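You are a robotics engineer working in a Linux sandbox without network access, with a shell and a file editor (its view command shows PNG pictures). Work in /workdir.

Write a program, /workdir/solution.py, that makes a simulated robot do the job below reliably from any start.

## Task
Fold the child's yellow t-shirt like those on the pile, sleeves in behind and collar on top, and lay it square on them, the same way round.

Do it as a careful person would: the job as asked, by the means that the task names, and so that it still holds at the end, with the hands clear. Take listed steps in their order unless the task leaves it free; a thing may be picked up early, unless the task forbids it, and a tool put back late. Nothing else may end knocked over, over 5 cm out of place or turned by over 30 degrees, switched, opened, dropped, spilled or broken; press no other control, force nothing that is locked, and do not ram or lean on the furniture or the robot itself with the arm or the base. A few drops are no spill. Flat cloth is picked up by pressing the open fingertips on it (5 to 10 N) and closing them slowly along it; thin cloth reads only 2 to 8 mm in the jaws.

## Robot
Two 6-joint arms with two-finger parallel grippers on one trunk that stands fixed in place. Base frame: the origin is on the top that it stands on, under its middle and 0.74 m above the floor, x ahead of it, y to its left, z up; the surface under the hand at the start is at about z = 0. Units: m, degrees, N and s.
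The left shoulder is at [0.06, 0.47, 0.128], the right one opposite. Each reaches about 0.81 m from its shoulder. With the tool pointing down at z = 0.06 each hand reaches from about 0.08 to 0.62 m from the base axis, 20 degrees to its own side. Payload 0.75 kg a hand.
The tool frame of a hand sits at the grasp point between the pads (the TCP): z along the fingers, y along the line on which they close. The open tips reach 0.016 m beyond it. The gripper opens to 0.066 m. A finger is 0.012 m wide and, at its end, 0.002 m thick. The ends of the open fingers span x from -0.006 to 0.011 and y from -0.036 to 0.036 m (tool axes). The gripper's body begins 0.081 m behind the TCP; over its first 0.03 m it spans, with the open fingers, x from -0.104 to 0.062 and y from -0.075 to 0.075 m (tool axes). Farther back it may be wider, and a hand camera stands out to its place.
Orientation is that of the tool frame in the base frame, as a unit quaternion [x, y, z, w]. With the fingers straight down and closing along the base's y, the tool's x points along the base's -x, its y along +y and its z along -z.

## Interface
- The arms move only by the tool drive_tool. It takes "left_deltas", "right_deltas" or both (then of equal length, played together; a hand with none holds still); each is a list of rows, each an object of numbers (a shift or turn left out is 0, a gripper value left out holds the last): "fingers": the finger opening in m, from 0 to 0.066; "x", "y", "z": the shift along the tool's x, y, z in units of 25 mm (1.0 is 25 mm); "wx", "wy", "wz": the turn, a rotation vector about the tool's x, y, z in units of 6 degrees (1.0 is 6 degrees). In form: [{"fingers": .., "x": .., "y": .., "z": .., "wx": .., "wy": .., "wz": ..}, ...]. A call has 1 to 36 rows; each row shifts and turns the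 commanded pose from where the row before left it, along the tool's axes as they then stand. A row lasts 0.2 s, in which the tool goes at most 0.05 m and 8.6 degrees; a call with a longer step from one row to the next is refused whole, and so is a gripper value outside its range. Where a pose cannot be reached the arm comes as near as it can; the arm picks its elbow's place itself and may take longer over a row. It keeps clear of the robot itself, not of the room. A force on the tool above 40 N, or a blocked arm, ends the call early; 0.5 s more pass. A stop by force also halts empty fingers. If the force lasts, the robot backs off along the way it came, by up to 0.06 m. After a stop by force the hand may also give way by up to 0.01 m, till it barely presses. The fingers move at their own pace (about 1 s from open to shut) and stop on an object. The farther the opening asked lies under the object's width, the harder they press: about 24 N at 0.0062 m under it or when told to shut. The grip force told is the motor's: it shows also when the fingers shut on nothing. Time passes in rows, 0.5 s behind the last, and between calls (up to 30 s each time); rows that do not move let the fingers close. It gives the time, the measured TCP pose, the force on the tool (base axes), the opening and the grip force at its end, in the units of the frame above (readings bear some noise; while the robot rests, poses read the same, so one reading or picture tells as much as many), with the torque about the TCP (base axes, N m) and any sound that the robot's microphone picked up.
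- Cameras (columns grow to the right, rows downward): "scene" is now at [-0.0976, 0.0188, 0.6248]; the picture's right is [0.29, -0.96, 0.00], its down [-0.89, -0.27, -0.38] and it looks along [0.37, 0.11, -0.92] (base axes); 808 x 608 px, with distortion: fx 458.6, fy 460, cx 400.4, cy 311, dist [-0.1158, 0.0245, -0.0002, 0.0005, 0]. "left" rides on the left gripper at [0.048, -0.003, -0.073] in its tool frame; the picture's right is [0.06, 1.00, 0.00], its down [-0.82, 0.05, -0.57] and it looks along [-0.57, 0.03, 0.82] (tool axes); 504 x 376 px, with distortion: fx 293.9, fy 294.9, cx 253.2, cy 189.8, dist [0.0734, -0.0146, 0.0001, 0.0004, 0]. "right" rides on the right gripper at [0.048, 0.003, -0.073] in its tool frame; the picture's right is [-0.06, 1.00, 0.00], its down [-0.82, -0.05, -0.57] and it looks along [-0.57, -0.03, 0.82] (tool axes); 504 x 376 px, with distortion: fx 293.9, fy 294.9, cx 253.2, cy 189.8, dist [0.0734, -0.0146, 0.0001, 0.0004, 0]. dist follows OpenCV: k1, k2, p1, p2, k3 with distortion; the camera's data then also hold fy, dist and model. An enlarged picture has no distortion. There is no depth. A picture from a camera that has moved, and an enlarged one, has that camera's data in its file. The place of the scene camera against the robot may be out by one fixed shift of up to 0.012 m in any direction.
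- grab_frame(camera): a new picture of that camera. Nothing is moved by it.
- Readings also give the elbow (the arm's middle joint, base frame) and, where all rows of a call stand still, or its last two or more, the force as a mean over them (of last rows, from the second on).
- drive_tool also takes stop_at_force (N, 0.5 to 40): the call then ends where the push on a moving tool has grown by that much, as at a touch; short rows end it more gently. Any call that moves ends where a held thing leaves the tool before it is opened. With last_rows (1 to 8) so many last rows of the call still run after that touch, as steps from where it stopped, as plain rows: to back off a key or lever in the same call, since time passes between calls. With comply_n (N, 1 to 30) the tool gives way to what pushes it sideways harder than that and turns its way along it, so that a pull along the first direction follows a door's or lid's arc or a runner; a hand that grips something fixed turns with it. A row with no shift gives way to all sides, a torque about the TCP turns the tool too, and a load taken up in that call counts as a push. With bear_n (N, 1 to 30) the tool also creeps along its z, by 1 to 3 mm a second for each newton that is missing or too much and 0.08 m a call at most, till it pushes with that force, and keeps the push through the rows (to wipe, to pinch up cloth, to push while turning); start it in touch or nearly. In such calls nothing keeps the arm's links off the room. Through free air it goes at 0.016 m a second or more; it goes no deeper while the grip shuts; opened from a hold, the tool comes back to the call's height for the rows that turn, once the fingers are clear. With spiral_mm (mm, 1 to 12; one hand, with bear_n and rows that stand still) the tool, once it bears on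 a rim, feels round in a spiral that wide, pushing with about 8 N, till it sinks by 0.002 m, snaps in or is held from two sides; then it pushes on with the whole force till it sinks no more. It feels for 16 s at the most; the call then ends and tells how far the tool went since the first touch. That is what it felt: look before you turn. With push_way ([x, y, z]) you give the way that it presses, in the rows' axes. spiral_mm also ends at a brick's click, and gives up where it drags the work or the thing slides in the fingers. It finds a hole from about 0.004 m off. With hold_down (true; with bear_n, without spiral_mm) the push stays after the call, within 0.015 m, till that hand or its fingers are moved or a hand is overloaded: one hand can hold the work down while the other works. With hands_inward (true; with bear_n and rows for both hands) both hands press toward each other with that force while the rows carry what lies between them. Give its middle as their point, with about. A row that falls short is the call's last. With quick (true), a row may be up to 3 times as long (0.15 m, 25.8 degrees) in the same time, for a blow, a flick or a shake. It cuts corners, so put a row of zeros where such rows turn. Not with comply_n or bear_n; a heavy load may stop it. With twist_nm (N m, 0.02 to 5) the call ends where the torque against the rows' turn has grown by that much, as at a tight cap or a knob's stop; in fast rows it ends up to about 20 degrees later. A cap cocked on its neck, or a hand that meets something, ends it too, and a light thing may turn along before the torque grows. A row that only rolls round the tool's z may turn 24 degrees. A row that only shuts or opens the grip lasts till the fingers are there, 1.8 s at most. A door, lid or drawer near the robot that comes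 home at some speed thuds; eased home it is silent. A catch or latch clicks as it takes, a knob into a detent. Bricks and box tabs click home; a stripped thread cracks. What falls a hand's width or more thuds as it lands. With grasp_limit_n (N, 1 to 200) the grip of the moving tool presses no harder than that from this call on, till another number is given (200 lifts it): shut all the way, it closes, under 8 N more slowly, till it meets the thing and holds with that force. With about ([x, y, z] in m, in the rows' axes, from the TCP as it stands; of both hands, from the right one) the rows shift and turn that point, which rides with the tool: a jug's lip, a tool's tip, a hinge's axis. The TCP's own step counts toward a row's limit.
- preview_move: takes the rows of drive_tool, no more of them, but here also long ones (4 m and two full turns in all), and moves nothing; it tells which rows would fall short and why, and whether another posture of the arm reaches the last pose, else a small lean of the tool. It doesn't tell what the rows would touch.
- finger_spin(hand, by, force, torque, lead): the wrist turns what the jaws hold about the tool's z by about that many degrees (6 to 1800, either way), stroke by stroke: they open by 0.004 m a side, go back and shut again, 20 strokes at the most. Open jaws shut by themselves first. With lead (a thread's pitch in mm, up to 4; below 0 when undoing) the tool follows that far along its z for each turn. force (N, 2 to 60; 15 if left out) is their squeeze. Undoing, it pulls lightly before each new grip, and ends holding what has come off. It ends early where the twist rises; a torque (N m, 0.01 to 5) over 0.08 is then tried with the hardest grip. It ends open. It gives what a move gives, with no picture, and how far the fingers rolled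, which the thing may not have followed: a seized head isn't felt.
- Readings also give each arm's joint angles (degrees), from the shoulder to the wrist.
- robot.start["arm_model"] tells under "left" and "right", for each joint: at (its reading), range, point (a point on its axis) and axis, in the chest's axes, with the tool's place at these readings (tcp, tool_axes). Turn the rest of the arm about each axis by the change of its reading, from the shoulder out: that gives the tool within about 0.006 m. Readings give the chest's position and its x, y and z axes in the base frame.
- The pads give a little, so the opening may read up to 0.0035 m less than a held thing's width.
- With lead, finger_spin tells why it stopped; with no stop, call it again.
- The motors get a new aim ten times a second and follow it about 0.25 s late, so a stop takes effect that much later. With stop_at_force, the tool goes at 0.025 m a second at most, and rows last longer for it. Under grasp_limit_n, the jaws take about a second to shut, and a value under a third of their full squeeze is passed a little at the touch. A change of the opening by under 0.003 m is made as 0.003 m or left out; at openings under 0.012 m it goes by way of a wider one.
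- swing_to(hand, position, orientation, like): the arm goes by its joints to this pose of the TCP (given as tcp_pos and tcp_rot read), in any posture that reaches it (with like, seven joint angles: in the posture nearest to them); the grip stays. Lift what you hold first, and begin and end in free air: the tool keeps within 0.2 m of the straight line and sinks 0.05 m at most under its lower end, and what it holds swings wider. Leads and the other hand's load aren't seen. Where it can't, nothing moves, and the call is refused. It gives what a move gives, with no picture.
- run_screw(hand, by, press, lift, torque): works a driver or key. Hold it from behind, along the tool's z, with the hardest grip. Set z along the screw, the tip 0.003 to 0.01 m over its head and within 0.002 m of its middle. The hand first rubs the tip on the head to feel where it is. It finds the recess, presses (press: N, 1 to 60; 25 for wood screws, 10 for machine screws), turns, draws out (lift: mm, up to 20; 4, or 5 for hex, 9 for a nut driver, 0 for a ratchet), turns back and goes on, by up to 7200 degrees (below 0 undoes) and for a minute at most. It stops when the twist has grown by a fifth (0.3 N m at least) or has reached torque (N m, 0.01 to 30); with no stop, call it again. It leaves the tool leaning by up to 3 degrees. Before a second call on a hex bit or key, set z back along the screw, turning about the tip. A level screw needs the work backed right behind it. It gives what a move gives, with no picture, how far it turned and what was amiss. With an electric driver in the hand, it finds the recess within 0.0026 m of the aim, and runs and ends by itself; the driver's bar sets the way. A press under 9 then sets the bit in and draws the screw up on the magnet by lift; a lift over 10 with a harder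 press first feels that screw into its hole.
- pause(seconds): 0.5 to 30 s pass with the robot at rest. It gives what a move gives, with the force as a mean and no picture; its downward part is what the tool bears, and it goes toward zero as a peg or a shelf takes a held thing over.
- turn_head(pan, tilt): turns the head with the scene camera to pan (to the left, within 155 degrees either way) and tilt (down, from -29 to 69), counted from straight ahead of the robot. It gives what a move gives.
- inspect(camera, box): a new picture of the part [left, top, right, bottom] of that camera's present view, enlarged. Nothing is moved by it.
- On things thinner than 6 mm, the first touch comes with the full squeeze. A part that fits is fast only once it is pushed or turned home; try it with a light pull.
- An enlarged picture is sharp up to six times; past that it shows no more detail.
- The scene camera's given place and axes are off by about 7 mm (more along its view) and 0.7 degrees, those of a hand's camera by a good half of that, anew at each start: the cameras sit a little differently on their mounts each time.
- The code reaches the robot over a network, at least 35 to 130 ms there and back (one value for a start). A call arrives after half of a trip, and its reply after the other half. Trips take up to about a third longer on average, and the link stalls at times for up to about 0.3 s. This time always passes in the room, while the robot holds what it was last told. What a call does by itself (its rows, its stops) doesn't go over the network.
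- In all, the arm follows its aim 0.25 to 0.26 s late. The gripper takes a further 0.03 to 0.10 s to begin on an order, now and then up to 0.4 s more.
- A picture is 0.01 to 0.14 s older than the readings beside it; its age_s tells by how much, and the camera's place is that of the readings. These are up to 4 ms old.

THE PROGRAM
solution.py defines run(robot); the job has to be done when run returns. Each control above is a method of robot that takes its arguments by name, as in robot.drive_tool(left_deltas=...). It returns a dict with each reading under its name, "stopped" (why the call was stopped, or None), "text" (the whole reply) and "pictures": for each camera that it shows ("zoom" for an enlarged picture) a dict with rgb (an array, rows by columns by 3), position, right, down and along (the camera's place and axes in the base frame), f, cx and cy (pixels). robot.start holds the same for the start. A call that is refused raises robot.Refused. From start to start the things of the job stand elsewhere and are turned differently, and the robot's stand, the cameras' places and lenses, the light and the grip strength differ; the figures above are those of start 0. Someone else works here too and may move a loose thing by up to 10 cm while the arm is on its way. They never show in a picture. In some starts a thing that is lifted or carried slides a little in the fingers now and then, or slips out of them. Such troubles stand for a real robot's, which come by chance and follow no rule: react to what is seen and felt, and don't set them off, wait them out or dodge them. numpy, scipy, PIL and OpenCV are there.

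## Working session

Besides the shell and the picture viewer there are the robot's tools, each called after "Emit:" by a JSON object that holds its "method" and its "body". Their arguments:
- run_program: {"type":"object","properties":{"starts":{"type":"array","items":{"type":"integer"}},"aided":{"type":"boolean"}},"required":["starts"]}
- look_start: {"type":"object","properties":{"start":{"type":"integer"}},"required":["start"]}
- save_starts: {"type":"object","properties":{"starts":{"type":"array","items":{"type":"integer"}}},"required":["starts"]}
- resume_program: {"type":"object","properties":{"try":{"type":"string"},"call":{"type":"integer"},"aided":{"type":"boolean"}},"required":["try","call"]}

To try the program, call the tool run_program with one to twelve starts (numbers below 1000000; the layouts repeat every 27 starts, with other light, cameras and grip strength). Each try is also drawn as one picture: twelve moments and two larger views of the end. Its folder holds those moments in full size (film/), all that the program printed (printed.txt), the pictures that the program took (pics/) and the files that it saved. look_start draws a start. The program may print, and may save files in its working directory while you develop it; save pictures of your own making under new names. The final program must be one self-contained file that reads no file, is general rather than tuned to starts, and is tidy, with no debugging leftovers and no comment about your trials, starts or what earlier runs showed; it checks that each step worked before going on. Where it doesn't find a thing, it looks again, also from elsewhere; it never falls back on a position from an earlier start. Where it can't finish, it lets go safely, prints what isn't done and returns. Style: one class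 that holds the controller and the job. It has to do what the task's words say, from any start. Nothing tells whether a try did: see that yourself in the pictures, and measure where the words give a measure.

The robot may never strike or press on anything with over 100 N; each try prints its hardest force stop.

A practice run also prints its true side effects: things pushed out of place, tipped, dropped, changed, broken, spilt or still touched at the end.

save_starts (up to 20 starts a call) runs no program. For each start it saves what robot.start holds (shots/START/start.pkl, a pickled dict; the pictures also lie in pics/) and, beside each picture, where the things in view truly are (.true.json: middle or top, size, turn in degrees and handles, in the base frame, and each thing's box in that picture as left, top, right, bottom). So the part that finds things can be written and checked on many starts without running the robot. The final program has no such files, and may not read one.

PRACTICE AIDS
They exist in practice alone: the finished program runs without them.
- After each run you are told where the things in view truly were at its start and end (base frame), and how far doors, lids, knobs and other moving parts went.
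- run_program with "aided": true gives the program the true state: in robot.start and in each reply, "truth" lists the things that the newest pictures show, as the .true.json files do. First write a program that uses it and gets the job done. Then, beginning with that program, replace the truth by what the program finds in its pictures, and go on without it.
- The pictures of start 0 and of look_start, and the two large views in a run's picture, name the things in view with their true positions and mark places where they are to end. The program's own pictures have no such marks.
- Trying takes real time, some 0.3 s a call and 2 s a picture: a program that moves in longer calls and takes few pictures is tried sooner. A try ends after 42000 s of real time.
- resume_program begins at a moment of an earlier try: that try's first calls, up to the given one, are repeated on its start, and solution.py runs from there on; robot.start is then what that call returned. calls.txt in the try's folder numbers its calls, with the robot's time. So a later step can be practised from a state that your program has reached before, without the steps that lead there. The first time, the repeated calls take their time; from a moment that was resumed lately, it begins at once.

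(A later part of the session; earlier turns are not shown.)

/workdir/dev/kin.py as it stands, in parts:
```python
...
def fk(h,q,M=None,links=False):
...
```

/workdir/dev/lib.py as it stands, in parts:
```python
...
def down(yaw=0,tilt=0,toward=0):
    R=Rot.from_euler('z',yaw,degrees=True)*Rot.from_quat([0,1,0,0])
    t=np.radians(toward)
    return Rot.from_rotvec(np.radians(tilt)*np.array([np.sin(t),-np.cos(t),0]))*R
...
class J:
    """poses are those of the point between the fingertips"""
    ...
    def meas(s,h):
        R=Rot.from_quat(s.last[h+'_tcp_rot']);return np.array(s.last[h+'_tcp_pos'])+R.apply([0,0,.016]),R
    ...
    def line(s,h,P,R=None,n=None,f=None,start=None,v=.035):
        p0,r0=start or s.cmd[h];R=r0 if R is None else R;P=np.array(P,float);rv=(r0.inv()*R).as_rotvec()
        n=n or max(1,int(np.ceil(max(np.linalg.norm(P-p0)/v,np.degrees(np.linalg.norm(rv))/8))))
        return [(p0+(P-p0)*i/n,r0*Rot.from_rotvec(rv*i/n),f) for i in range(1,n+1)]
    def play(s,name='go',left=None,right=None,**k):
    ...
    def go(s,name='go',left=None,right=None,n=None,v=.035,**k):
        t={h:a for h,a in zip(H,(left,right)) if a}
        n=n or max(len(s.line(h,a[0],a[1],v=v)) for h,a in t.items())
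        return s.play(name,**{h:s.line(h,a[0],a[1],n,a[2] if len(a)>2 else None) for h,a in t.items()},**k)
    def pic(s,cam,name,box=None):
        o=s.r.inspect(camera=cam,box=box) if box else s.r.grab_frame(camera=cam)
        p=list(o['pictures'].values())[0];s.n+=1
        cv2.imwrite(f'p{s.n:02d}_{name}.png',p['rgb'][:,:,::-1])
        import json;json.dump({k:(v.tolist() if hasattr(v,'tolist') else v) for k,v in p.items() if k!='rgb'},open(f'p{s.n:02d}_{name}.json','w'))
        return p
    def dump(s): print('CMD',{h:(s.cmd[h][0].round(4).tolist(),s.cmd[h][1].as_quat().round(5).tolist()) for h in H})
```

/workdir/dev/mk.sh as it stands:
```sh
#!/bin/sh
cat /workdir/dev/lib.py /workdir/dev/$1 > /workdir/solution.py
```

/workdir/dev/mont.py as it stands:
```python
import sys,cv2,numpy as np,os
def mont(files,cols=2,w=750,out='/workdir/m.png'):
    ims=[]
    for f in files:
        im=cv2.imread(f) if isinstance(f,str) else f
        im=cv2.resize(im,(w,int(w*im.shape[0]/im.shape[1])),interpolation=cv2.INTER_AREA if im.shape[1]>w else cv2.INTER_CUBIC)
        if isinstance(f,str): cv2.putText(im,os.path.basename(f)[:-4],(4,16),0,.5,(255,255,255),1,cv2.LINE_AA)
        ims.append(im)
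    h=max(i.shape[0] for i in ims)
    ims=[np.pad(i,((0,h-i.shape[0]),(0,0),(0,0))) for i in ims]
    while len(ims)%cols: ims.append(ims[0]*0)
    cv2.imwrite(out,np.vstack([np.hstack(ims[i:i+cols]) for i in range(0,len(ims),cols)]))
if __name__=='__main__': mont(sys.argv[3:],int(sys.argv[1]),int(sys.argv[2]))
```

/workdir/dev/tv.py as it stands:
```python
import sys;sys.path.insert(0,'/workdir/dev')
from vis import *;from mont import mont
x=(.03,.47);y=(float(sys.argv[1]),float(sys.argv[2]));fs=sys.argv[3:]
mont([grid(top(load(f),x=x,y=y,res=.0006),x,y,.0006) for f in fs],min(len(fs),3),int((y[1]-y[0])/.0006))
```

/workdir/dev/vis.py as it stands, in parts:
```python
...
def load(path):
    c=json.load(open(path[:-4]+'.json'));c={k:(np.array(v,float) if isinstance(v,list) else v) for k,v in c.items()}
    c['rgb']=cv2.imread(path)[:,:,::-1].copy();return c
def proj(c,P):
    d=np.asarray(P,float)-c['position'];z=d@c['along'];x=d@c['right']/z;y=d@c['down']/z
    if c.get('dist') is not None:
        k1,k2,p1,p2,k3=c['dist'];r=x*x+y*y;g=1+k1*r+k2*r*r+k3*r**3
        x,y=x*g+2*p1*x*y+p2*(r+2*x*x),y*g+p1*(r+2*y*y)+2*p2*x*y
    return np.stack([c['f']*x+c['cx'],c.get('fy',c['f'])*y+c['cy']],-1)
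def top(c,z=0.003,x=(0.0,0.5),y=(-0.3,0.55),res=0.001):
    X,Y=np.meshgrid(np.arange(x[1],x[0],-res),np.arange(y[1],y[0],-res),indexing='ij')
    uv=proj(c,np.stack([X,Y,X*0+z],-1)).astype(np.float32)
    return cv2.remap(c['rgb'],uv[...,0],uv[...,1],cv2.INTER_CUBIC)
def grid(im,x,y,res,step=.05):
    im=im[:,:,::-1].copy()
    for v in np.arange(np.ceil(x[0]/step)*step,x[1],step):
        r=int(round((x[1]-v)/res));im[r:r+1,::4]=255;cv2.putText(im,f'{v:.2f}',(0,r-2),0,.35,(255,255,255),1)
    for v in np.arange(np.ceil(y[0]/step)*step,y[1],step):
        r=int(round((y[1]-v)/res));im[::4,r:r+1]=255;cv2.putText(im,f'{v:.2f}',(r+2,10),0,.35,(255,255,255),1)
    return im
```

View /workdir/m.png

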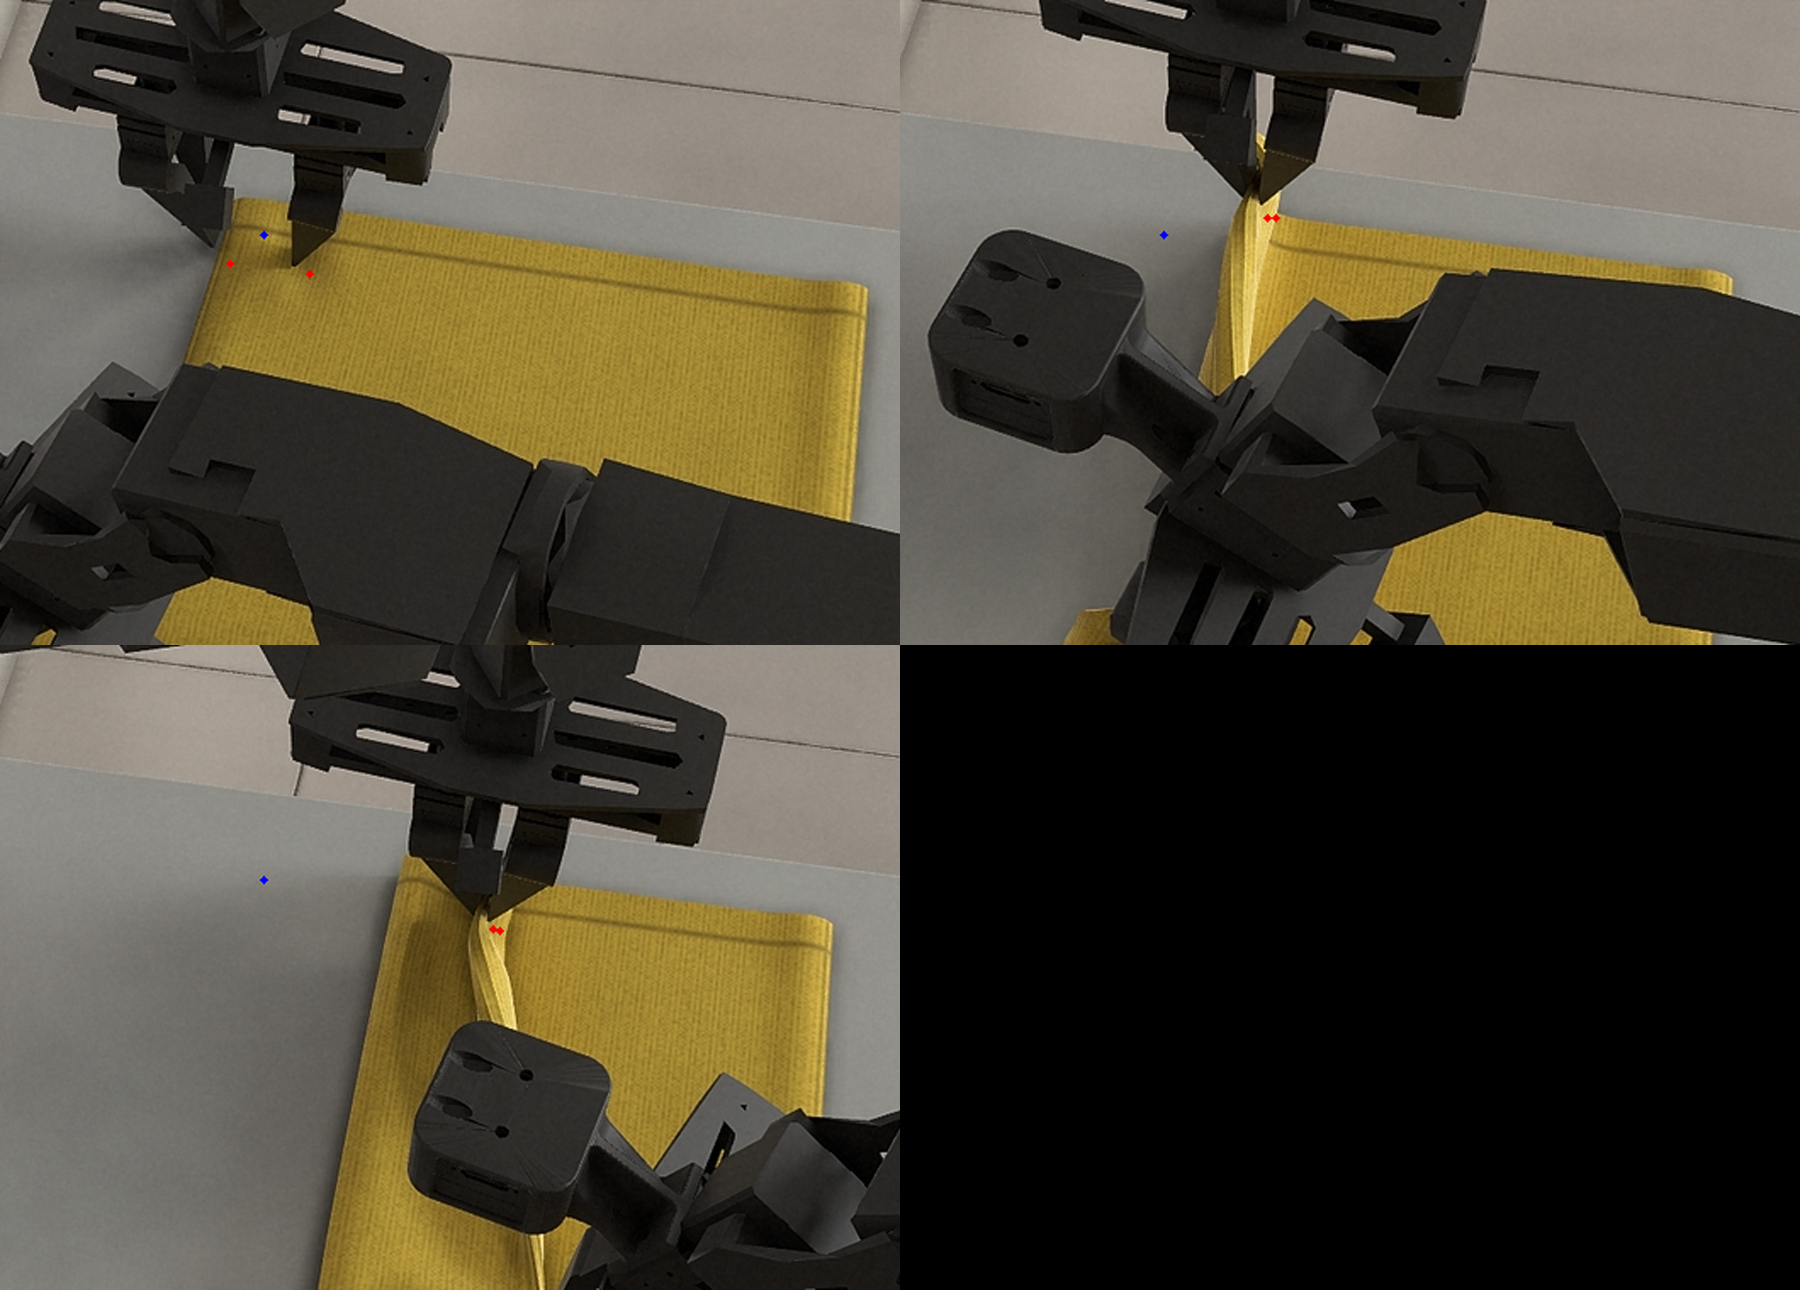

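```bash
cd /workdir; cat > dev/t3.py <<'EOF'
from vis import *
from mont import mont
from scipy.spatial.transform import Rotation as Rot
d='../runs/004_start0/'
L={n:o for n,c,o in pickle.load(open(d+'log.pkl','rb'))}
ims=[]
for f,n,h,x,y in (('p01_L','low','left',(.3,.46),(.07,.23)),('p03_L','press','left',(.3,.46),(.07,.23)),('p02_R','low','right',(.11,.27),(.11,.27)),('p04_R','press','right',(.11,.27),(.11,.27))):
    c=load(d+f+'.png');o=L[n];res=.0003
    im=grid(top(c,x=x,y=y,res=res),x,y,res,.02)
    R=Rot.from_quat(o[h+'_tcp_rot'])
    for s in(-1,1):
        p=np.array(o[h+'_tcp_pos'])+R.apply([0,s*o[h+'_opening']/2,.016])
        cv2.circle(im,(int((y[1]-p[1])/res),int((x[1]-p[0])/res)),3,(0,0,255),-1)
        print(f,proj(c,p))
    ims.append(im)
mont(ims,2,533)
EOF
cd dev; python3 t3.py
```

```text
p01_L [198.68354111 147.80386444]
p01_L [298.35796071 153.19092669]
p03_L [199.01944382 147.76088878]
p03_L [298.10573901 153.14735947]
p02_R [212.05528667 157.92449858]
p02_R [288.10594286 153.86893135]
p04_R [211.70915212 157.46445562]
p04_R [288.08738602 153.39301415]
```

View /workdir/m.png

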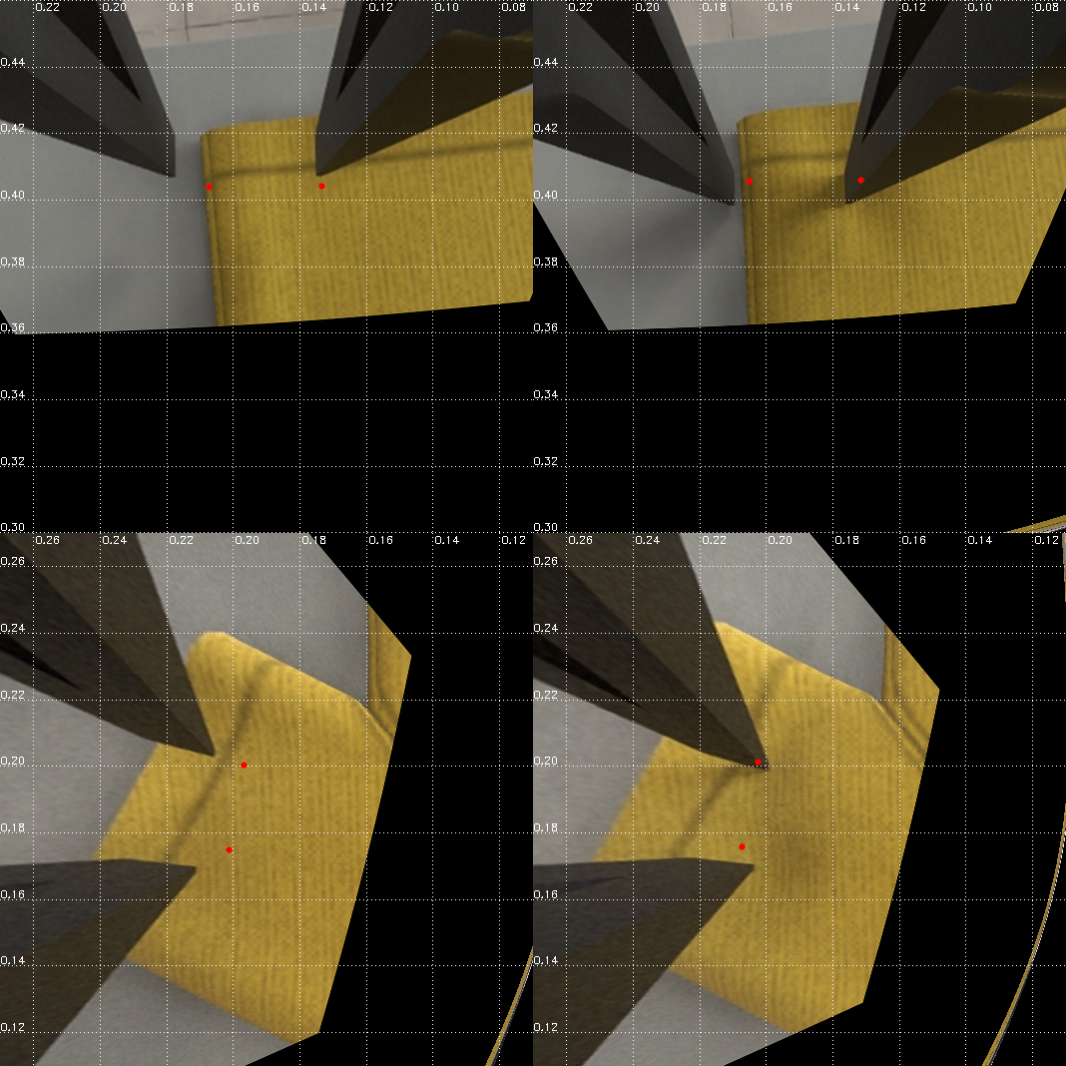

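```bash
cd /workdir; cat >> dev/lib.py <<'EOF'
Z=np.array([0,0,1.])
def hd(a): return np.array([np.cos(np.radians(a)),np.sin(np.radians(a)),0])
def proj(c,P):
    d=np.asarray(P,float)-c['position'];z=d@c['along'];x=d@c['right']/z;y=d@c['down']/z
    if c.get('dist') is not None:
        k1,k2,p1,p2,k3=c['dist'];r=x*x+y*y;g=1+k1*r+k2*r*r+k3*r**3
        x,y=x*g+2*p1*x*y+p2*(r+2*x*x),y*g+p1*(r+2*y*y)+2*p2*x*y
    return np.stack([c['f']*x+c['cx'],c.get('fy',c['f'])*y+c['cy']],-1)
def yellow(rgb):
    h=cv2.cvtColor(rgb,cv2.COLOR_RGB2HSV);return (h[...,0]>14)&(h[...,0]<36)&(h[...,1]>110)&(h[...,2]>60)
def edge(c,p,n,z=.003,span=.03):
    m=yellow(c['rgb']).astype(np.float32);s=np.arange(-span,span,.0005);t=np.arange(-.005,.0051,.001)
    P=p*[1,1,0]+z*Z+s[:,None,None]*n+t[None,:,None]*np.cross(Z,n);uv=proj(c,P).astype(np.float32)
    v=cv2.remap(m,uv[...,0],uv[...,1],cv2.INTER_LINEAR).mean(1)
    i=np.nonzero(v>.5)[0];return s[i[-1]] if len(i) else np.nan
EOF
cat > dev/e3.py <<'EOF'
def run(robot):
    j=J(robot)
    robot.turn_head(pan=10,tilt=60)
    na=hd(60);nb=hd(-15)
    RL=down(-30);RR=down(75,42,75)
    a=np.array([.194,.218,0]);b=np.array([.424,.142,0])
    j.go('over',left=(a+.1*Z,RL,.066),right=(b+.1*Z,RR,.066),v=.045)
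    j.go('low',left=(a+.02*Z,RL),right=(b+.025*Z,RR),v=.025)
    cl=j.pic('left','L');cr=j.pic('right','R')
    ea=edge(cl,a,na);eb=edge(cr,b,nb);b=b+eb*nb;ec=edge(cr,b-.015*nb,hd(90));print(ea,eb,ec)
    a=a+ea*na;b=b+(ec-.012)*hd(90)
    w=.03;a=a+na*(.008-w/2);b=b+nb*(.008-w/2)
    j.go('low',left=(a+.015*Z,RL,w),right=(b+.02*Z,RR,w),n=4)
    j.go('press',left=(a-.006*Z,RL),right=(b-.008*Z,RR),n=3)
    j.pic('left','L');j.pic('right','R');j.dump()
    fs=list(np.linspace(w,0,7)[1:])
    j.play('shut',left=[(a-.006*Z-na*(w-f)/2,RL,f) for f in fs]+[(a-.0062*Z-na*w/2,RL,0),(a-.006*Z-na*w/2,RL,0)],right=[(b-.008*Z-nb*(w-f)/2,RR,f) for f in fs]+[(b-.0082*Z-nb*w/2,RR,0),(b-.008*Z-nb*w/2,RR,0)])
    a=a-na*w/2;b=b-nb*w/2
    j.pic('left','L');j.pic('right','R');j.dump()
    yf=.02+.095
    def arc(p,R,ph,k):
        d=p[1]-yf
        return (np.array([p[0],yf+d*np.cos(ph),.004+(k*d+.008)*np.sin(ph)+.010*ph/np.pi]),R,0)
    ph=np.linspace(0,np.pi,15)[1:]
    Ls=[arc(a,down(-30+60*t/np.pi,15*t/np.pi,120),t,.75) for t in ph];Rs=[arc(b,down(75,42+20*t/np.pi,75),t,.8) for t in ph]
    j.play('up',left=Ls[:7],right=Rs[:7])
    j.pic('left','L');j.pic('right','R');j.pic('scene','S',[220,180,540,420])
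    j.play('lay',left=Ls[7:],right=Rs[7:])
    j.pic('left','L');j.pic('right','R');j.pic('scene','S',[220,180,540,420]);j.dump()
    RL=j.cmd['left'][1];RR=j.cmd['right'][1]
    j.play('open',left=j.line('left',j.cmd['left'][0]+.02*hd(-60),RL,4,.02),right=j.line('right',j.cmd['right'][0]+.01*hd(-105)+.005*Z,RR,4,.025))
    j.go('rise',left=(j.cmd['left'][0]+.08*Z,RL),right=(j.cmd['right'][0]+.08*Z+.03*hd(-105),RR),v=.025)
    j.go('away',left=([.35,.25,.2],down(-30)),right=([.3,-.2,.2],down(50)),v=.045)
    j.pic('scene','S',[260,200,580,440]);j.dump()
EOF
dev/mk.sh e3.py
```

```text
(no output)
```

Emit:
{"method": "run_program", "body": {"starts": [0]}}

```text
start 0: the program ran to its end; ended at 20 s after 24 calls; force stops 0; side effects: none; picture: runs/005_start0/film.png
truly, at the start (base frame, m): yellow t-shirt middle [0.241, 0.02, 0.002], its own corners (two of the hem, then the upper outer ends) [[0.424, 0.155, 0.002], [0.423, -0.114, 0.005], [0.154, -0.189, 0.003], [0.154, 0.229, 0.003]], the middle of its top edge [0.081, 0.02, 0.002], 100% lying open; folded pink t-shirt middle [0.295, 0.366, 0.03], turned 113.0 degrees; folded teal t-shirt middle [0.295, 0.369, 0.01], turned 110.0 degrees
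truly, at the end (base frame, m): yellow t-shirt middle [0.248, -0.002, 0.005], its own corners (two of the hem, then the upper outer ends) [[0.405, 0.096, 0.013], [0.433, -0.1, 0.004], [0.166, -0.184, 0.003], [0.168, -0.015, 0.024]], the middle of its top edge [0.088, 0.023, 0.002], 76% lying open; folded pink t-shirt middle [0.295, 0.366, 0.03], turned 113.0 degrees; folded teal t-shirt middle [0.295, 0.369, 0.01], turned 110.0 degrees
over  l t4.0 r2 tip [198 219 100] err [4 1 0] [0 0 0] F [4.8, -7.2, 1.5] op 0.0659 
over  r t4.0 r2 tip [422 141  98] err [-2 -1 -2] [-1  0  0] F [-11.9, -15.8, -0.7] op 0.0659 
low   l t5.5 r3 tip [197 217  25] err [ 3 -1  5] [-1 -1  0] F [1.6, -0.5, 3.3] op 0.0659 
low   r t5.5 r3 tip [423 145  32] err [-1  3  7] [0 0 0] F [0.9, 3.9, 3.5] op 0.0659 
0.01300000000000004 -0.005999999999999978 0.007500000000000034
low   l t7.0 r7 tip [199 220  19] err [ 2 -3  4] [-1 -1  0] F [-0.5, -1.2, 4.3] op 0.03 
low   r t7.0 r7 tip [417 138   8] err [  5  -3 -12] [-1  0  0] F [11.2, 15.4, -1.9] op 0.03 
press l t8.2 r14 tip [201 219   2] err [ 4 -5  8] [-1 -1  0] F [-0.7, 0.0, 13.3] op 0.0295 
press r t8.2 r14 tip [418 143   7] err [ 6  2 15] [ 1  0 -1] F [-2.0, -4.6, 8.1] op 0.0301 
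CMD {'left': ([0.197, 0.2232, -0.006], [0.25882, 0.96593, 0.0, 0.0]), 'right': ([0.4114, 0.1409, -0.008], [-0.56833, 0.74066, 0.21816, 0.28431])}
shut  l t10.5 r31 tip [196 210   2] err [7 0 8] [-1 -1  0] F [-2.1, 8.6, 17.0] op 0.0024 
shut  r t10.5 r31 tip [408 148   8] err [11  4 16] [ 1 -1 -1] F [9.4, 11.3, 6.5] op 0.0038 
CMD {'left': ([0.1895, 0.2102, -0.006], [0.25882, 0.96593, 0.0, 0.0]), 'right': ([0.397, 0.1447, -0.008], [-0.56833, 0.74066, 0.21816, 0.28431])}
up    l t12.8 r46 tip [193 120  87] err [ 3  5 -1] [ 0 -1  0] F [-2.3, 8.3, -0.2] op 0.0024 
up    r t12.8 r46 tip [395 116  28] err [ -2   1 -13] [-1  1  0] F [7.4, 11.3, -5.3] op 0.0029 
lay   l t15.0 r61 tip [194  23  14] err [5 4 0] [ 0 -1  0] F [-3.1, 11.1, 0.1] op 0.0024 
lay   r t15.0 r61 tip [396  91  23] err [-1  5  9] [ 0 -1  0] F [1.1, 1.9, 3.9] op 0.0029 
CMD {'left': ([0.1895, 0.0198, 0.014], [-0.2566, 0.95766, 0.12608, -0.03378]), 'right': ([0.397, 0.0853, 0.014], [-0.52181, 0.68004, 0.31354, 0.40861])}
open  l t16.6 r75 tip [200   4  14] err [0 2 0] [0 0 0] F [-4.5, 11.9, 0.7] op 0.0204 
open  r t16.6 r75 tip [393  79  12] err [-2  3 -7] [-1  0  0] F [6.7, 8.3, -3.8] op 0.0249 
rise  l t18.0 r83 tip [200   4  80] err [  0   2 -14] [2 0 0] F [-0.7, 0.0, -4.4] op 0.0204 
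rise  r t18.0 r83 tip [387  51  92] err [ 0  4 -7] [0 0 0] F [5.3, 7.0, -4.8] op 0.0249 
away  l t20.4 r84 tip [352 248 197] err [ 2 -2 -3] [0 0 0] F [5.2, -4.5, 0.5] op 0.0204 
away  r t20.4 r84 tip [ 298 -199  194] err [-2  1 -6] [0 1 1] F [-0.6, -0.4, -4.8] op 0.0249 
CMD {'left': ([0.35, 0.25, 0.2], [0.25882, 0.96593, 0.0, -0.0]), 'right': ([0.3, -0.2, 0.2], [-0.42262, 0.90631, -0.0, -0.0])}
```

```bash
cd /workdir; d=runs/005_start0; python3 dev/tv.py -0.22 0.25 $d/p13_S.png; cp m.png c.png; python3 dev/mont.py 4 400 $d/p0[3-9]*.png $d/p1[0-2]*.png $d/p13*.png c.png
```

```text
(no output)
```

View /workdir/m.png

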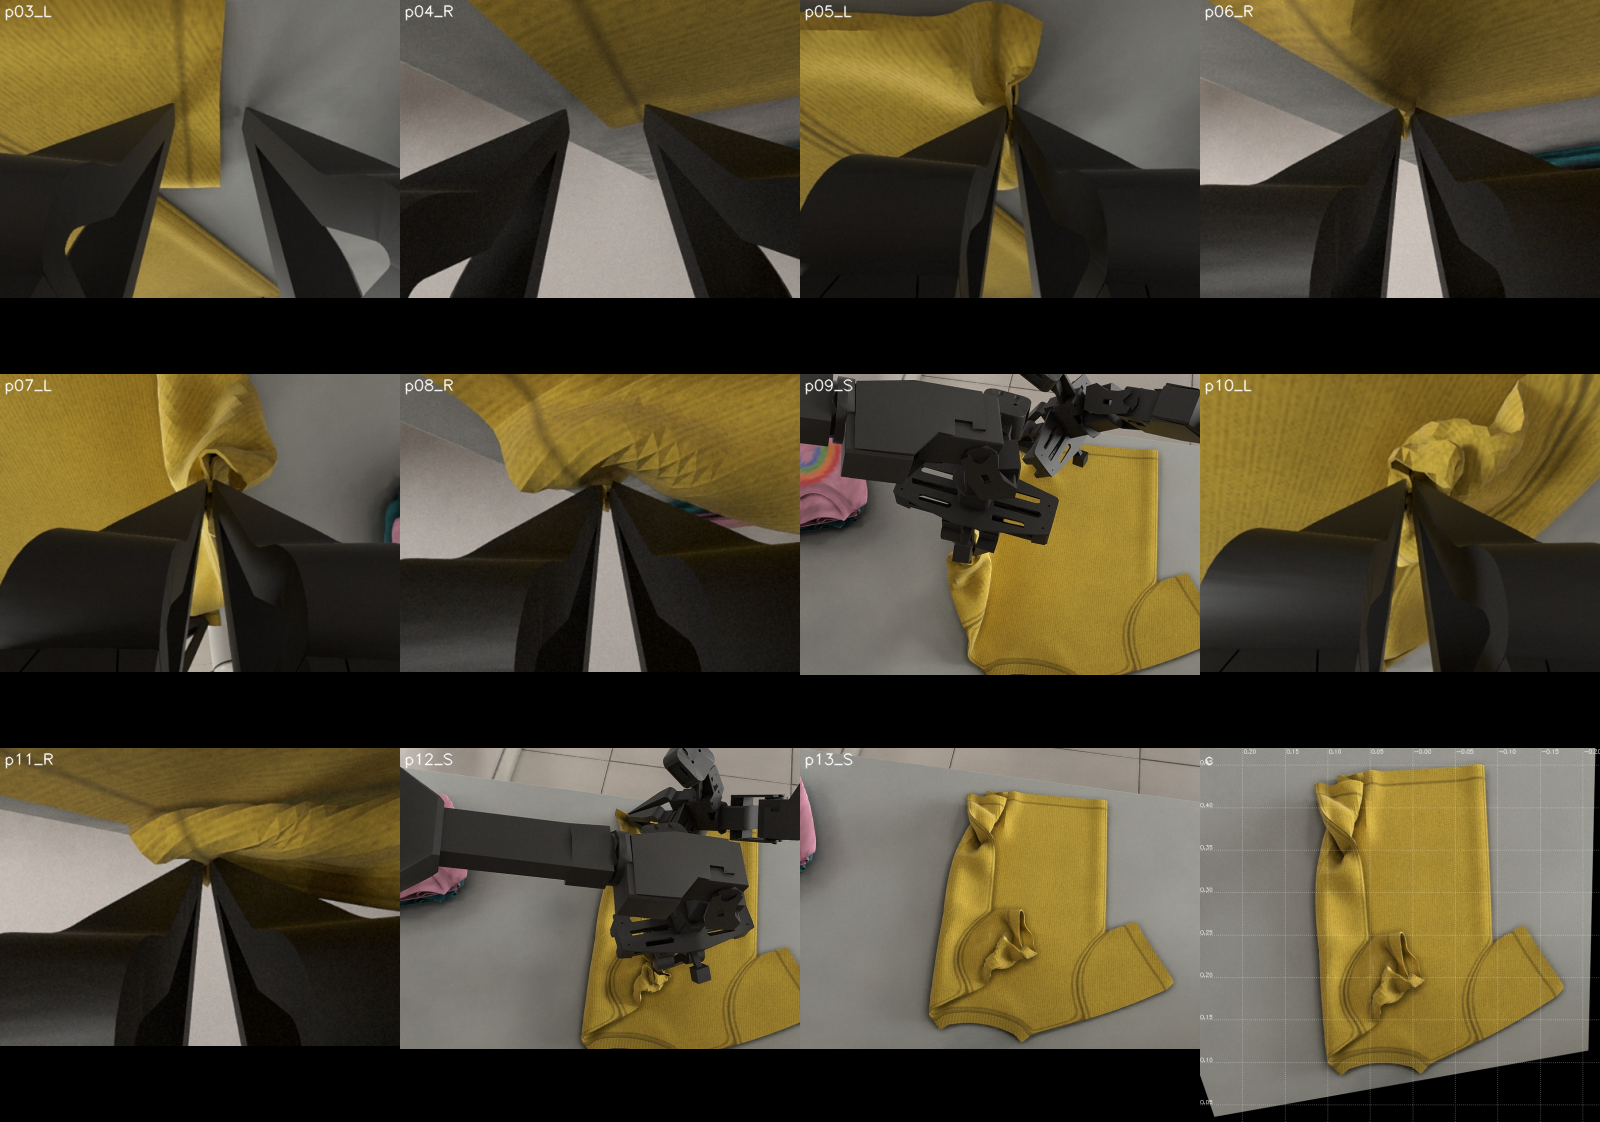

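View /workdir/c.png

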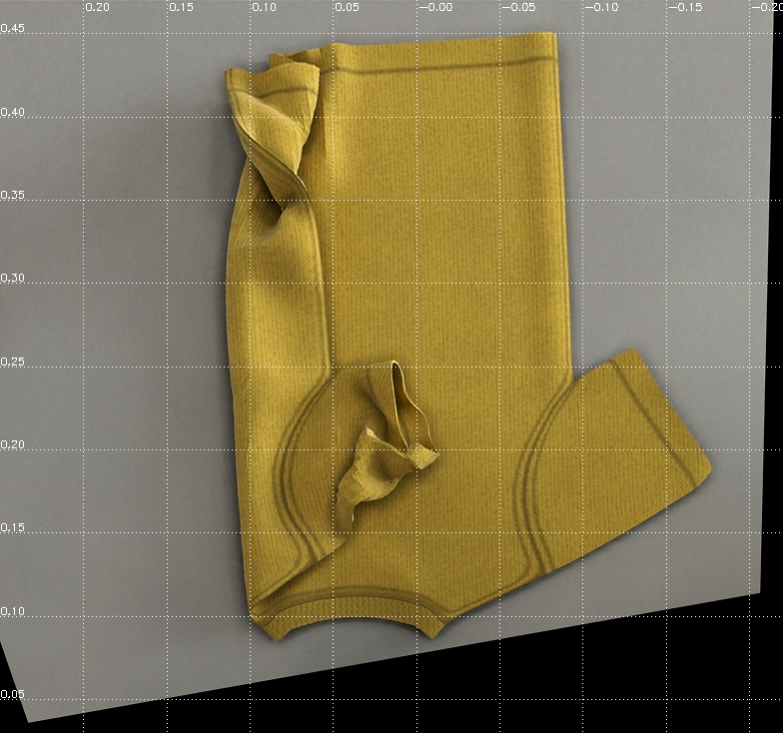

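```bash
cd /workdir; cat > dev/t4.py <<'EOF'
from kin import *
import glob
rows=[]
for d in ('004_start0','005_start0'):
  for n,c,o in pickle.load(open(f'../runs/{d}/log.pkl','rb')):
    for h in('left','right'):
        q=np.array(o[h+'_joint angles']);P,A,pts=fk(h,q,links=True)
        Jm=np.zeros((6,7))
        for i in range(7):
            q2=q.copy();q2[i]+=.01;P2,A2=fk(h,q2);Jm[:,i]=np.r_[P2-P,Rot.from_matrix(A2@A.T).as_rotvec()]/np.radians(.01)
        Jm=Jm[:,[0,1,3,4,5,6]]
        Rc=Rot.from_quat(c[h][1]);Pc=c[h][0]-Rc.apply([0,0,.016]);Rm=Rot.from_quat(o[h+'_tcp_rot'])
        dx=np.r_[Pc-o[h+'_tcp_pos'],(Rc*Rm.inv()).as_rotvec()]
        dq=np.linalg.solve(Jm,dx);tau=Jm.T@np.r_[o[h+'_ft_force'],o[h+'_wrist_torque']]
        rows.append((dq,tau,Jm,dx))
        if h=='left' or d[2]=='5':print(n,h[0],np.degrees(dq).round(2),tau.round(2),((P-o[h+'_tcp_pos'])*1e3).round(1))
dq=np.array([r[0] for r in rows]);tau=np.array([r[1] for r in rows])
C=np.zeros(6);B=np.zeros(6)
for i in range(6):
    k,b=np.polyfit(tau[:,i],dq[:,i],1);C[i]=k;B[i]=b;print(i,1/k,np.degrees(b),np.degrees((dq[:,i]-k*tau[:,i]-b).std()))
print(np.array([(r[2]@(C*r[1]+B)-r[3])[:3] for r in rows]).std(0))
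EOF
cd dev; python3 t4.py | tail -32
```

```text
up l [ 0.32  0.26 -0.53  0.25  0.02  0.36] [-0.45  1.15  3.33 -0.17  2.11 -0.1 ] [ 0.4 -0.   0.1]
lay l [ 0.25  0.03  0.24  0.3  -0.62  0.18] [ 0.36  0.82  2.87  0.18  2.24 -0.08] [-0.2 -0.3  0.3]
open l [ 0.24  0.03  0.26  0.15 -0.47  0.2 ] [ 0.22  0.62  2.44  0.01  1.94 -0.05] [-0.2 -0.3  0.2]
rise l [ 0.24 -1.73  0.12  0.06 -0.27  0.24] [ 0.12  1.87  0.76 -0.01 -0.33  0.01] [-0.2  0.1 -0.3]
away l [-0.03 -0.62  0.36 -0.16  0.24 -0.14] [ 0.32 -0.25 -2.41  0.2  -1.63  0.09] [ 0.1 -0.   0.2]
over l [ 0.51 -0.12  0.2   0.27 -0.01 -0.05] [-0.3  -0.42 -3.03 -0.15 -1.61  0.08] [-0.   0.1 -0.1]
over r [-0.11 -0.1   0.14  0.12 -0.67 -0.21] [1.42 0.93 3.4  0.07 3.27 0.05] [ 0.   0.1 -0.3]
low l [ 0.24  0.73  0.22  0.45 -0.16 -0.03] [-0.39 -1.01 -1.2  -0.12 -0.2   0.05] [ 0.2  0.  -0.1]
low r [-0.14 -0.02  1.19  0.16 -0.76 -0.16] [ 0.84 -2.66 -2.13  0.37 -0.81  0.04] [0.1 0.  0.5]
low l [-0.06  0.51  0.38  0.24  0.08 -0.08] [ 0.24 -1.2  -1.21  0.15 -0.07  0.05] [ 0.3  0.1 -0.2]
low r [ 0.39 -1.85  1.84  1.06 -1.16 -0.9 ] [-1.14 -0.65 -3.5  -0.03 -2.67 -0.1 ] [ 0.4 -0.1 -0.4]
press l [ 0.11  1.11  0.58  0.25 -0.24  0.1 ] [ 0.2  -3.67 -2.67  0.19  0.12 -0.02] [0.4 0.1 0.1]
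press r [ 0.34  0.35  1.82  0.54 -1.07 -0.98] [-0.45 -4.98 -2.11  0.28 -0.11  0.11] [0.1 0.6 0.4]
shut l [ 0.74  1.3   0.27  0.74 -0.46  0.03] [-0.52 -4.07 -0.28 -0.31  1.61 -0.1 ] [ 0.3 -0.2  0.1]
shut r [ 0.48  0.02  2.23  1.06 -0.18 -1.11] [-1.74 -6.11 -6.11  0.23 -3.   -0.02] [ 0.1  0.2 -0.5]
up l [ 0.24  0.62 -1.18  0.85  0.69  0.34] [-0.18  0.16  2.54 -0.29  1.56 -0.11] [-0.1 -0.  -0.2]
up r [-0.24 -1.52  0.92  1.67 -0.47 -1.79] [-0.44  2.38 -1.32  0.12 -1.03  0.03] [ 0. -0. -0.]
lay l [ 0.35  0.19 -0.32  0.78 -0.17  0.27] [ 0.03  1.06  3.29 -0.21  2.21 -0.14] [0.1 0.  0.3]
lay r [-0.52  0.5   0.83  0.8   0.9  -0.89] [-0.09 -2.61 -2.07  0.37  0.37  0.09] [ 0.2 -0.6 -0.5]
open l [-0.13  0.3  -0.56  0.54  0.18 -0.01] [0.35 0.8  3.17 0.09 2.37 0.08] [ 0.  -0.  -0.3]
open r [-0.45 -0.96  0.78  0.33  0.65 -0.6 ] [-0.93  1.32 -1.61  0.34 -0.57  0.06] [-0.3  0.2  0.4]
rise l [-0.11 -1.47 -0.32  0.44  0.19  0.36] [ 0.42  2.08  1.03  0.07 -0.29 -0.09] [-0.5 -0.2 -0.1]
rise r [-0.31 -1.23  0.9   0.32  0.24 -0.27] [-0.36  2.56 -0.46  0.06 -0.56 -0.03] [-0.2 -0.1 -0.5]
away l [-0.11 -0.6   0.23  0.06  0.21 -0.45] [ 0.07  0.34 -1.68  0.01 -1.44  0.09] [-0.3  0.3  0.2]
away r [-0.22 -0.52 -0.56 -0.32  0.34  0.37] [ 0.16  1.64  1.54  0.11  0.09 -0.09] [ 0.2 -0.2 -0.2]
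0 -312.8770348822389 0.05395098037457938 0.25733193819640116
1 -315.7411874733446 -0.30489818252901324 0.6578686080116039
2 -232.3415924122185 0.3986640485096767 0.5995848628741863
3 440.01224234690557 0.4923245625417838 0.46245764114429455
4 -9325.374319493323 -0.24183341945739753 0.5478088267318391
5 -16.109201490701277 -0.25681515452512377 0.45498444065849514
[0.00198066 0.001768   0.00629309]
```

```bash
cd /workdir; cat >> dev/lib.py <<'EOF'
def press(j,pts,force=5.):
    """pts: hand -> point on the surface"""
    free={h:j.last[h+'_ft_force'][2] for h in pts}
    j.go('touch',**{h:(p-.002*Z,j.cmd[h][1]) for h,p in pts.items()},n=3)
    for _ in range(5):
        miss={h:force+np.clip(free[h],2,5)-j.last[h+'_ft_force'][2] for h in pts}
        mv={h:(j.cmd[h][0]-Z*np.clip(m*.0009+.0005,-.004,.005),j.cmd[h][1]) for h,m in miss.items() if m>1.2}
        if not mv: break
        j.go('press',**mv,n=1)
def shut(j,spec,n=6):
    """spec: hand -> (opening, shift)"""
    P={}
    for h,(w,sh) in spec.items():
        p,R=j.cmd[h]
        P[h]=[(p+sh*(i/n)+.0002*Z*(i%2),R,w*(1-i/n)) for i in range(1,n+1)]+[(p+sh+.0003*Z,R,0),(p+sh,R,0)]
    j.play('shut',**P)
def cloud(c,p,z=.003,span=.04):
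    s=np.arange(-span,span,.0005);X,Y=np.meshgrid(p[0]+s,p[1]+s);P=np.stack([X,Y,X*0+z],-1);uv=proj(c,P).astype(np.float32)
    m=cv2.remap(yellow(c['rgb']).astype(np.uint8),uv[...,0],uv[...,1],cv2.INTER_NEAREST)
    m=cv2.morphologyEx(m,cv2.MORPH_OPEN,np.ones((3,3)))
    return P[m>0]*[1,1,0]
EOF
cat > dev/e4.py <<'EOF'
def run(robot):
    j=J(robot)
    robot.turn_head(pan=10,tilt=60)
    RL=down(0);RR=down(90,40,90)
    a=np.array([.40,.155,0]);b=np.array([.156,.23,0])
    j.go('over',left=(a+.1*Z,RL,.066),right=(b+.1*Z,RR,.066),v=.045)
    j.go('low',left=(a+.02*Z,RL),right=(b+.028*Z,RR),v=.025)
    cl=j.pic('left','L');cr=j.pic('right','R')
    ea=edge(cl,a,hd(90));C=cloud(cr,b);tip=C[np.argmax(C@hd(105))];print(ea,tip)
    w=.028;a=a+hd(90)*(ea+.004+.008-w/2);b=tip-.008*hd(105)
    j.go('low',left=(a+.013*Z,RL,w),right=(b+.022*Z,RR,.036),n=3)
    press(j,dict(left=a,right=b+.005*Z))
    j.pic('left','L');j.pic('right','R');j.dump()
    shut(j,dict(left=(w,-hd(90)*w*.6),right=(.036,0*Z)))
    a=j.meas('left')[0]*[1,1,0];b=j.meas('right')[0]*[1,1,0]
    j.pic('left','L');j.pic('right','R');j.dump()
    yf=.02+.105
    def arc(p,R,ph,k):
        d=p[1]-yf
        return (np.array([p[0],yf+d*np.cos(ph),.006+(k*d+.012)*np.sin(ph)+.008*ph/np.pi]),R,0)
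    ph=np.linspace(0,np.pi,15)[1:]
    Ls=[arc(a,down(0,15*t/np.pi,90),t,.8) for t in ph];Rs=[arc(b,down(90,40+22*t/np.pi,90),t,.8) for t in ph]
    j.play('up',left=Ls[:7],right=Rs[:7])
    j.pic('left','L');j.pic('right','R');j.pic('scene','S',[220,180,540,420])
    j.play('lay',left=Ls[7:],right=Rs[7:])
    j.pic('left','L');j.pic('right','R');j.pic('scene','S',[220,180,540,420]);j.dump()
    RL=j.cmd['left'][1];RR=j.cmd['right'][1]
    j.play('open',left=j.line('left',j.cmd['left'][0]+.01*hd(-90),RL,4,.02),right=j.line('right',j.cmd['right'][0]+.01*hd(-90)+.005*Z,RR,4,.02))
    j.go('rise',left=(j.cmd['left'][0]+.08*Z+.02*hd(-90),RL),right=(j.cmd['right'][0]+.07*Z+.05*hd(-90),RR),v=.025)
    j.go('away',left=([.35,.25,.2],down(-30)),right=([.3,-.2,.2],down(50)),v=.045)
    j.pic('scene','S',[260,200,580,440]);j.dump()
EOF
dev/mk.sh e4.py
```

```text
(no output)
```

Emit:
{"method": "run_program", "body": {"starts": [0], "aided": true}}

```text
start 0: the program ran to its end; ended at 23 s after 26 calls; force stops 0; side effects: none; picture: runs/006_start0/film.png
truly, at the start (base frame, m): yellow t-shirt middle [0.241, 0.02, 0.002], its own corners (two of the hem, then the upper outer ends) [[0.424, 0.155, 0.002], [0.423, -0.114, 0.005], [0.154, -0.189, 0.003], [0.154, 0.229, 0.003]], the middle of its top edge [0.081, 0.02, 0.002], 100% lying open; folded pink t-shirt middle [0.295, 0.366, 0.03], turned 113.0 degrees; folded teal t-shirt middle [0.295, 0.369, 0.01], turned 110.0 degrees
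truly, at the end (base frame, m): yellow t-shirt middle [0.248, -0.005, 0.004], its own corners (two of the hem, then the upper outer ends) [[0.428, 0.074, 0.007], [0.43, -0.107, 0.003], [0.16, -0.184, 0.003], [0.183, -0.049, 0.016]], the middle of its top edge [0.086, 0.021, 0.002], 78% lying open; folded pink t-shirt middle [0.295, 0.366, 0.03], turned 113.0 degrees; folded teal t-shirt middle [0.295, 0.369, 0.01], turned 110.0 degrees
3] [-1 -1 -1] F [-3.8, -18.9, -1.3] op 0.0659 
low   l t5.7 r3 tip [404 155  26] err [4 0 6] [0 0 0] F [1.9, -0.4, 3.2] op 0.0659 
low   r t5.7 r3 tip [157 231  32] err [1 1 4] [ 0 -1  0] F [-0.4, 3.8, 3.4] op 0.0659 
0.01300000000000004 [0.1585 0.245  0.    ]
low   l t7.1 r6 tip [400 163  13] err [ 0 -3  0] [0 0 0] F [4.1, -4.4, 1.2] op 0.028 
low   r t7.1 r6 tip [160 236  19] err [-1 -2 -3] [-1  0  0] F [-4.5, -19.0, 1.4] op 0.036 
touch l t8.6 r10 tip [401 162   4] err [ 1 -4  6] [-1 -1  0] F [0.9, -1.3, 2.5] op 0.028 
touch r t8.6 r10 tip [160 239   8] err [0 2 5] [ 0 -1  0] F [-1.0, -4.5, 5.5] op 0.0358 
press l t9.5 r16 tip [402 161   2] err [ 2 -5  9] [-1 -1  0] F [2.0, -1.5, 7.9] op 0.0279 
press r t9.5 r16 tip [160 239   8] err [0 2 7] [ 0 -1  0] F [-1.9, -6.9, 5.5] op 0.0358 
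press r t10.3 r21 tip [161 240   8] err [0 3 9] [ 0 -1  0] F [-2.6, -9.4, 6.4] op 0.0358 
CMD {'left': ([0.4, 0.166, -0.0066], [0.0, 1.0, 0.0, 0.0]), 'right': ([0.1606, 0.2373, -0.0007], [-0.66446, 0.66446, 0.24184, 0.24184])}
shut  l t12.6 r40 tip [404 152   2] err [4 2 9] [ 0 -1  0] F [-5.4, 7.0, 6.8] op 0.0 
shut  r t12.6 r40 tip [173 239   8] err [13  2  9] [ 1 -1 -1] F [0.8, 2.6, 4.4] op 0.0043 
CMD {'left': ([0.4, 0.1492, -0.0066], [0.0, 1.0, 0.0, 0.0]), 'right': ([0.1606, 0.2373, -0.0007], [-0.66446, 0.66446, 0.24184, 0.24184])}
up    l t14.8 r55 tip [406 128  45] err [1 3 2] [0 0 0] F [-7.7, 9.5, -1.2] op 0.0 
up    r t14.8 r55 tip [173 127 102] err [  0   2 -11] [-1  0  0] F [3.2, 11.8, -1.1] op 0.0042 
lay   l t17.0 r70 tip [407 101  15] err [2 3 1] [0 0 0] F [-7.6, 10.7, -0.2] op 0.0 
lay   r t17.0 r70 tip [173  14  20] err [0 3 6] [ 0 -1  0] F [0.9, 2.3, 3.8] op 0.0042 
CMD {'left': ([0.4044, 0.0985, 0.014], [0.0, 0.99144, 0.13053, 0.0]), 'right': ([0.1732, 0.0107, 0.014], [-0.60611, 0.60611, 0.36419, 0.36419])}
open  l t18.6 r84 tip [407  92  14] err [3 3 0] [0 0 0] F [-8.2, 12.1, -0.3] op 0.02 
open  r t18.6 r84 tip [173   3  16] err [ 0  2 -3] [ 0 -1  0] F [1.3, 6.1, -0.5] op 0.0202 
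rise  l t20.0 r92 tip [407  71  94] err [3 2 0] [0 0 0] F [-10.4, 14.7, -3.2] op 0.02 
rise  r t20.0 r92 tip [174 -46  88] err [ 1  3 -1] [ 0 -1  0] F [2.7, 6.8, -4.4] op 0.0202 
away  l t22.7 r94 tip [351 248 198] err [ 1 -2 -2] [0 0 0] F [6.2, -4.9, 2.8] op 0.02 
away  r t22.7 r94 tip [ 296 -202  200] err [-4 -2  0] [0 0 0] F [-4.7, -5.2, -4.0] op 0.0202 
CMD {'left': ([0.35, 0.25, 0.2], [0.25882, 0.96593, 0.0, 0.0]), 'right': ([0.3, -0.2, 0.2], [-0.42262, 0.90631, 0.0, -0.0])}
```

```bash
cd /workdir; d=runs/006_start0; python3 dev/tv.py -0.22 0.25 $d/p13_S.png; cp m.png c.png; python3 dev/mont.py 4 360 $d/p0[3-9]*.png $d/p1[0-2]*.png $d/p13*.png
```

```text
(no output)
```

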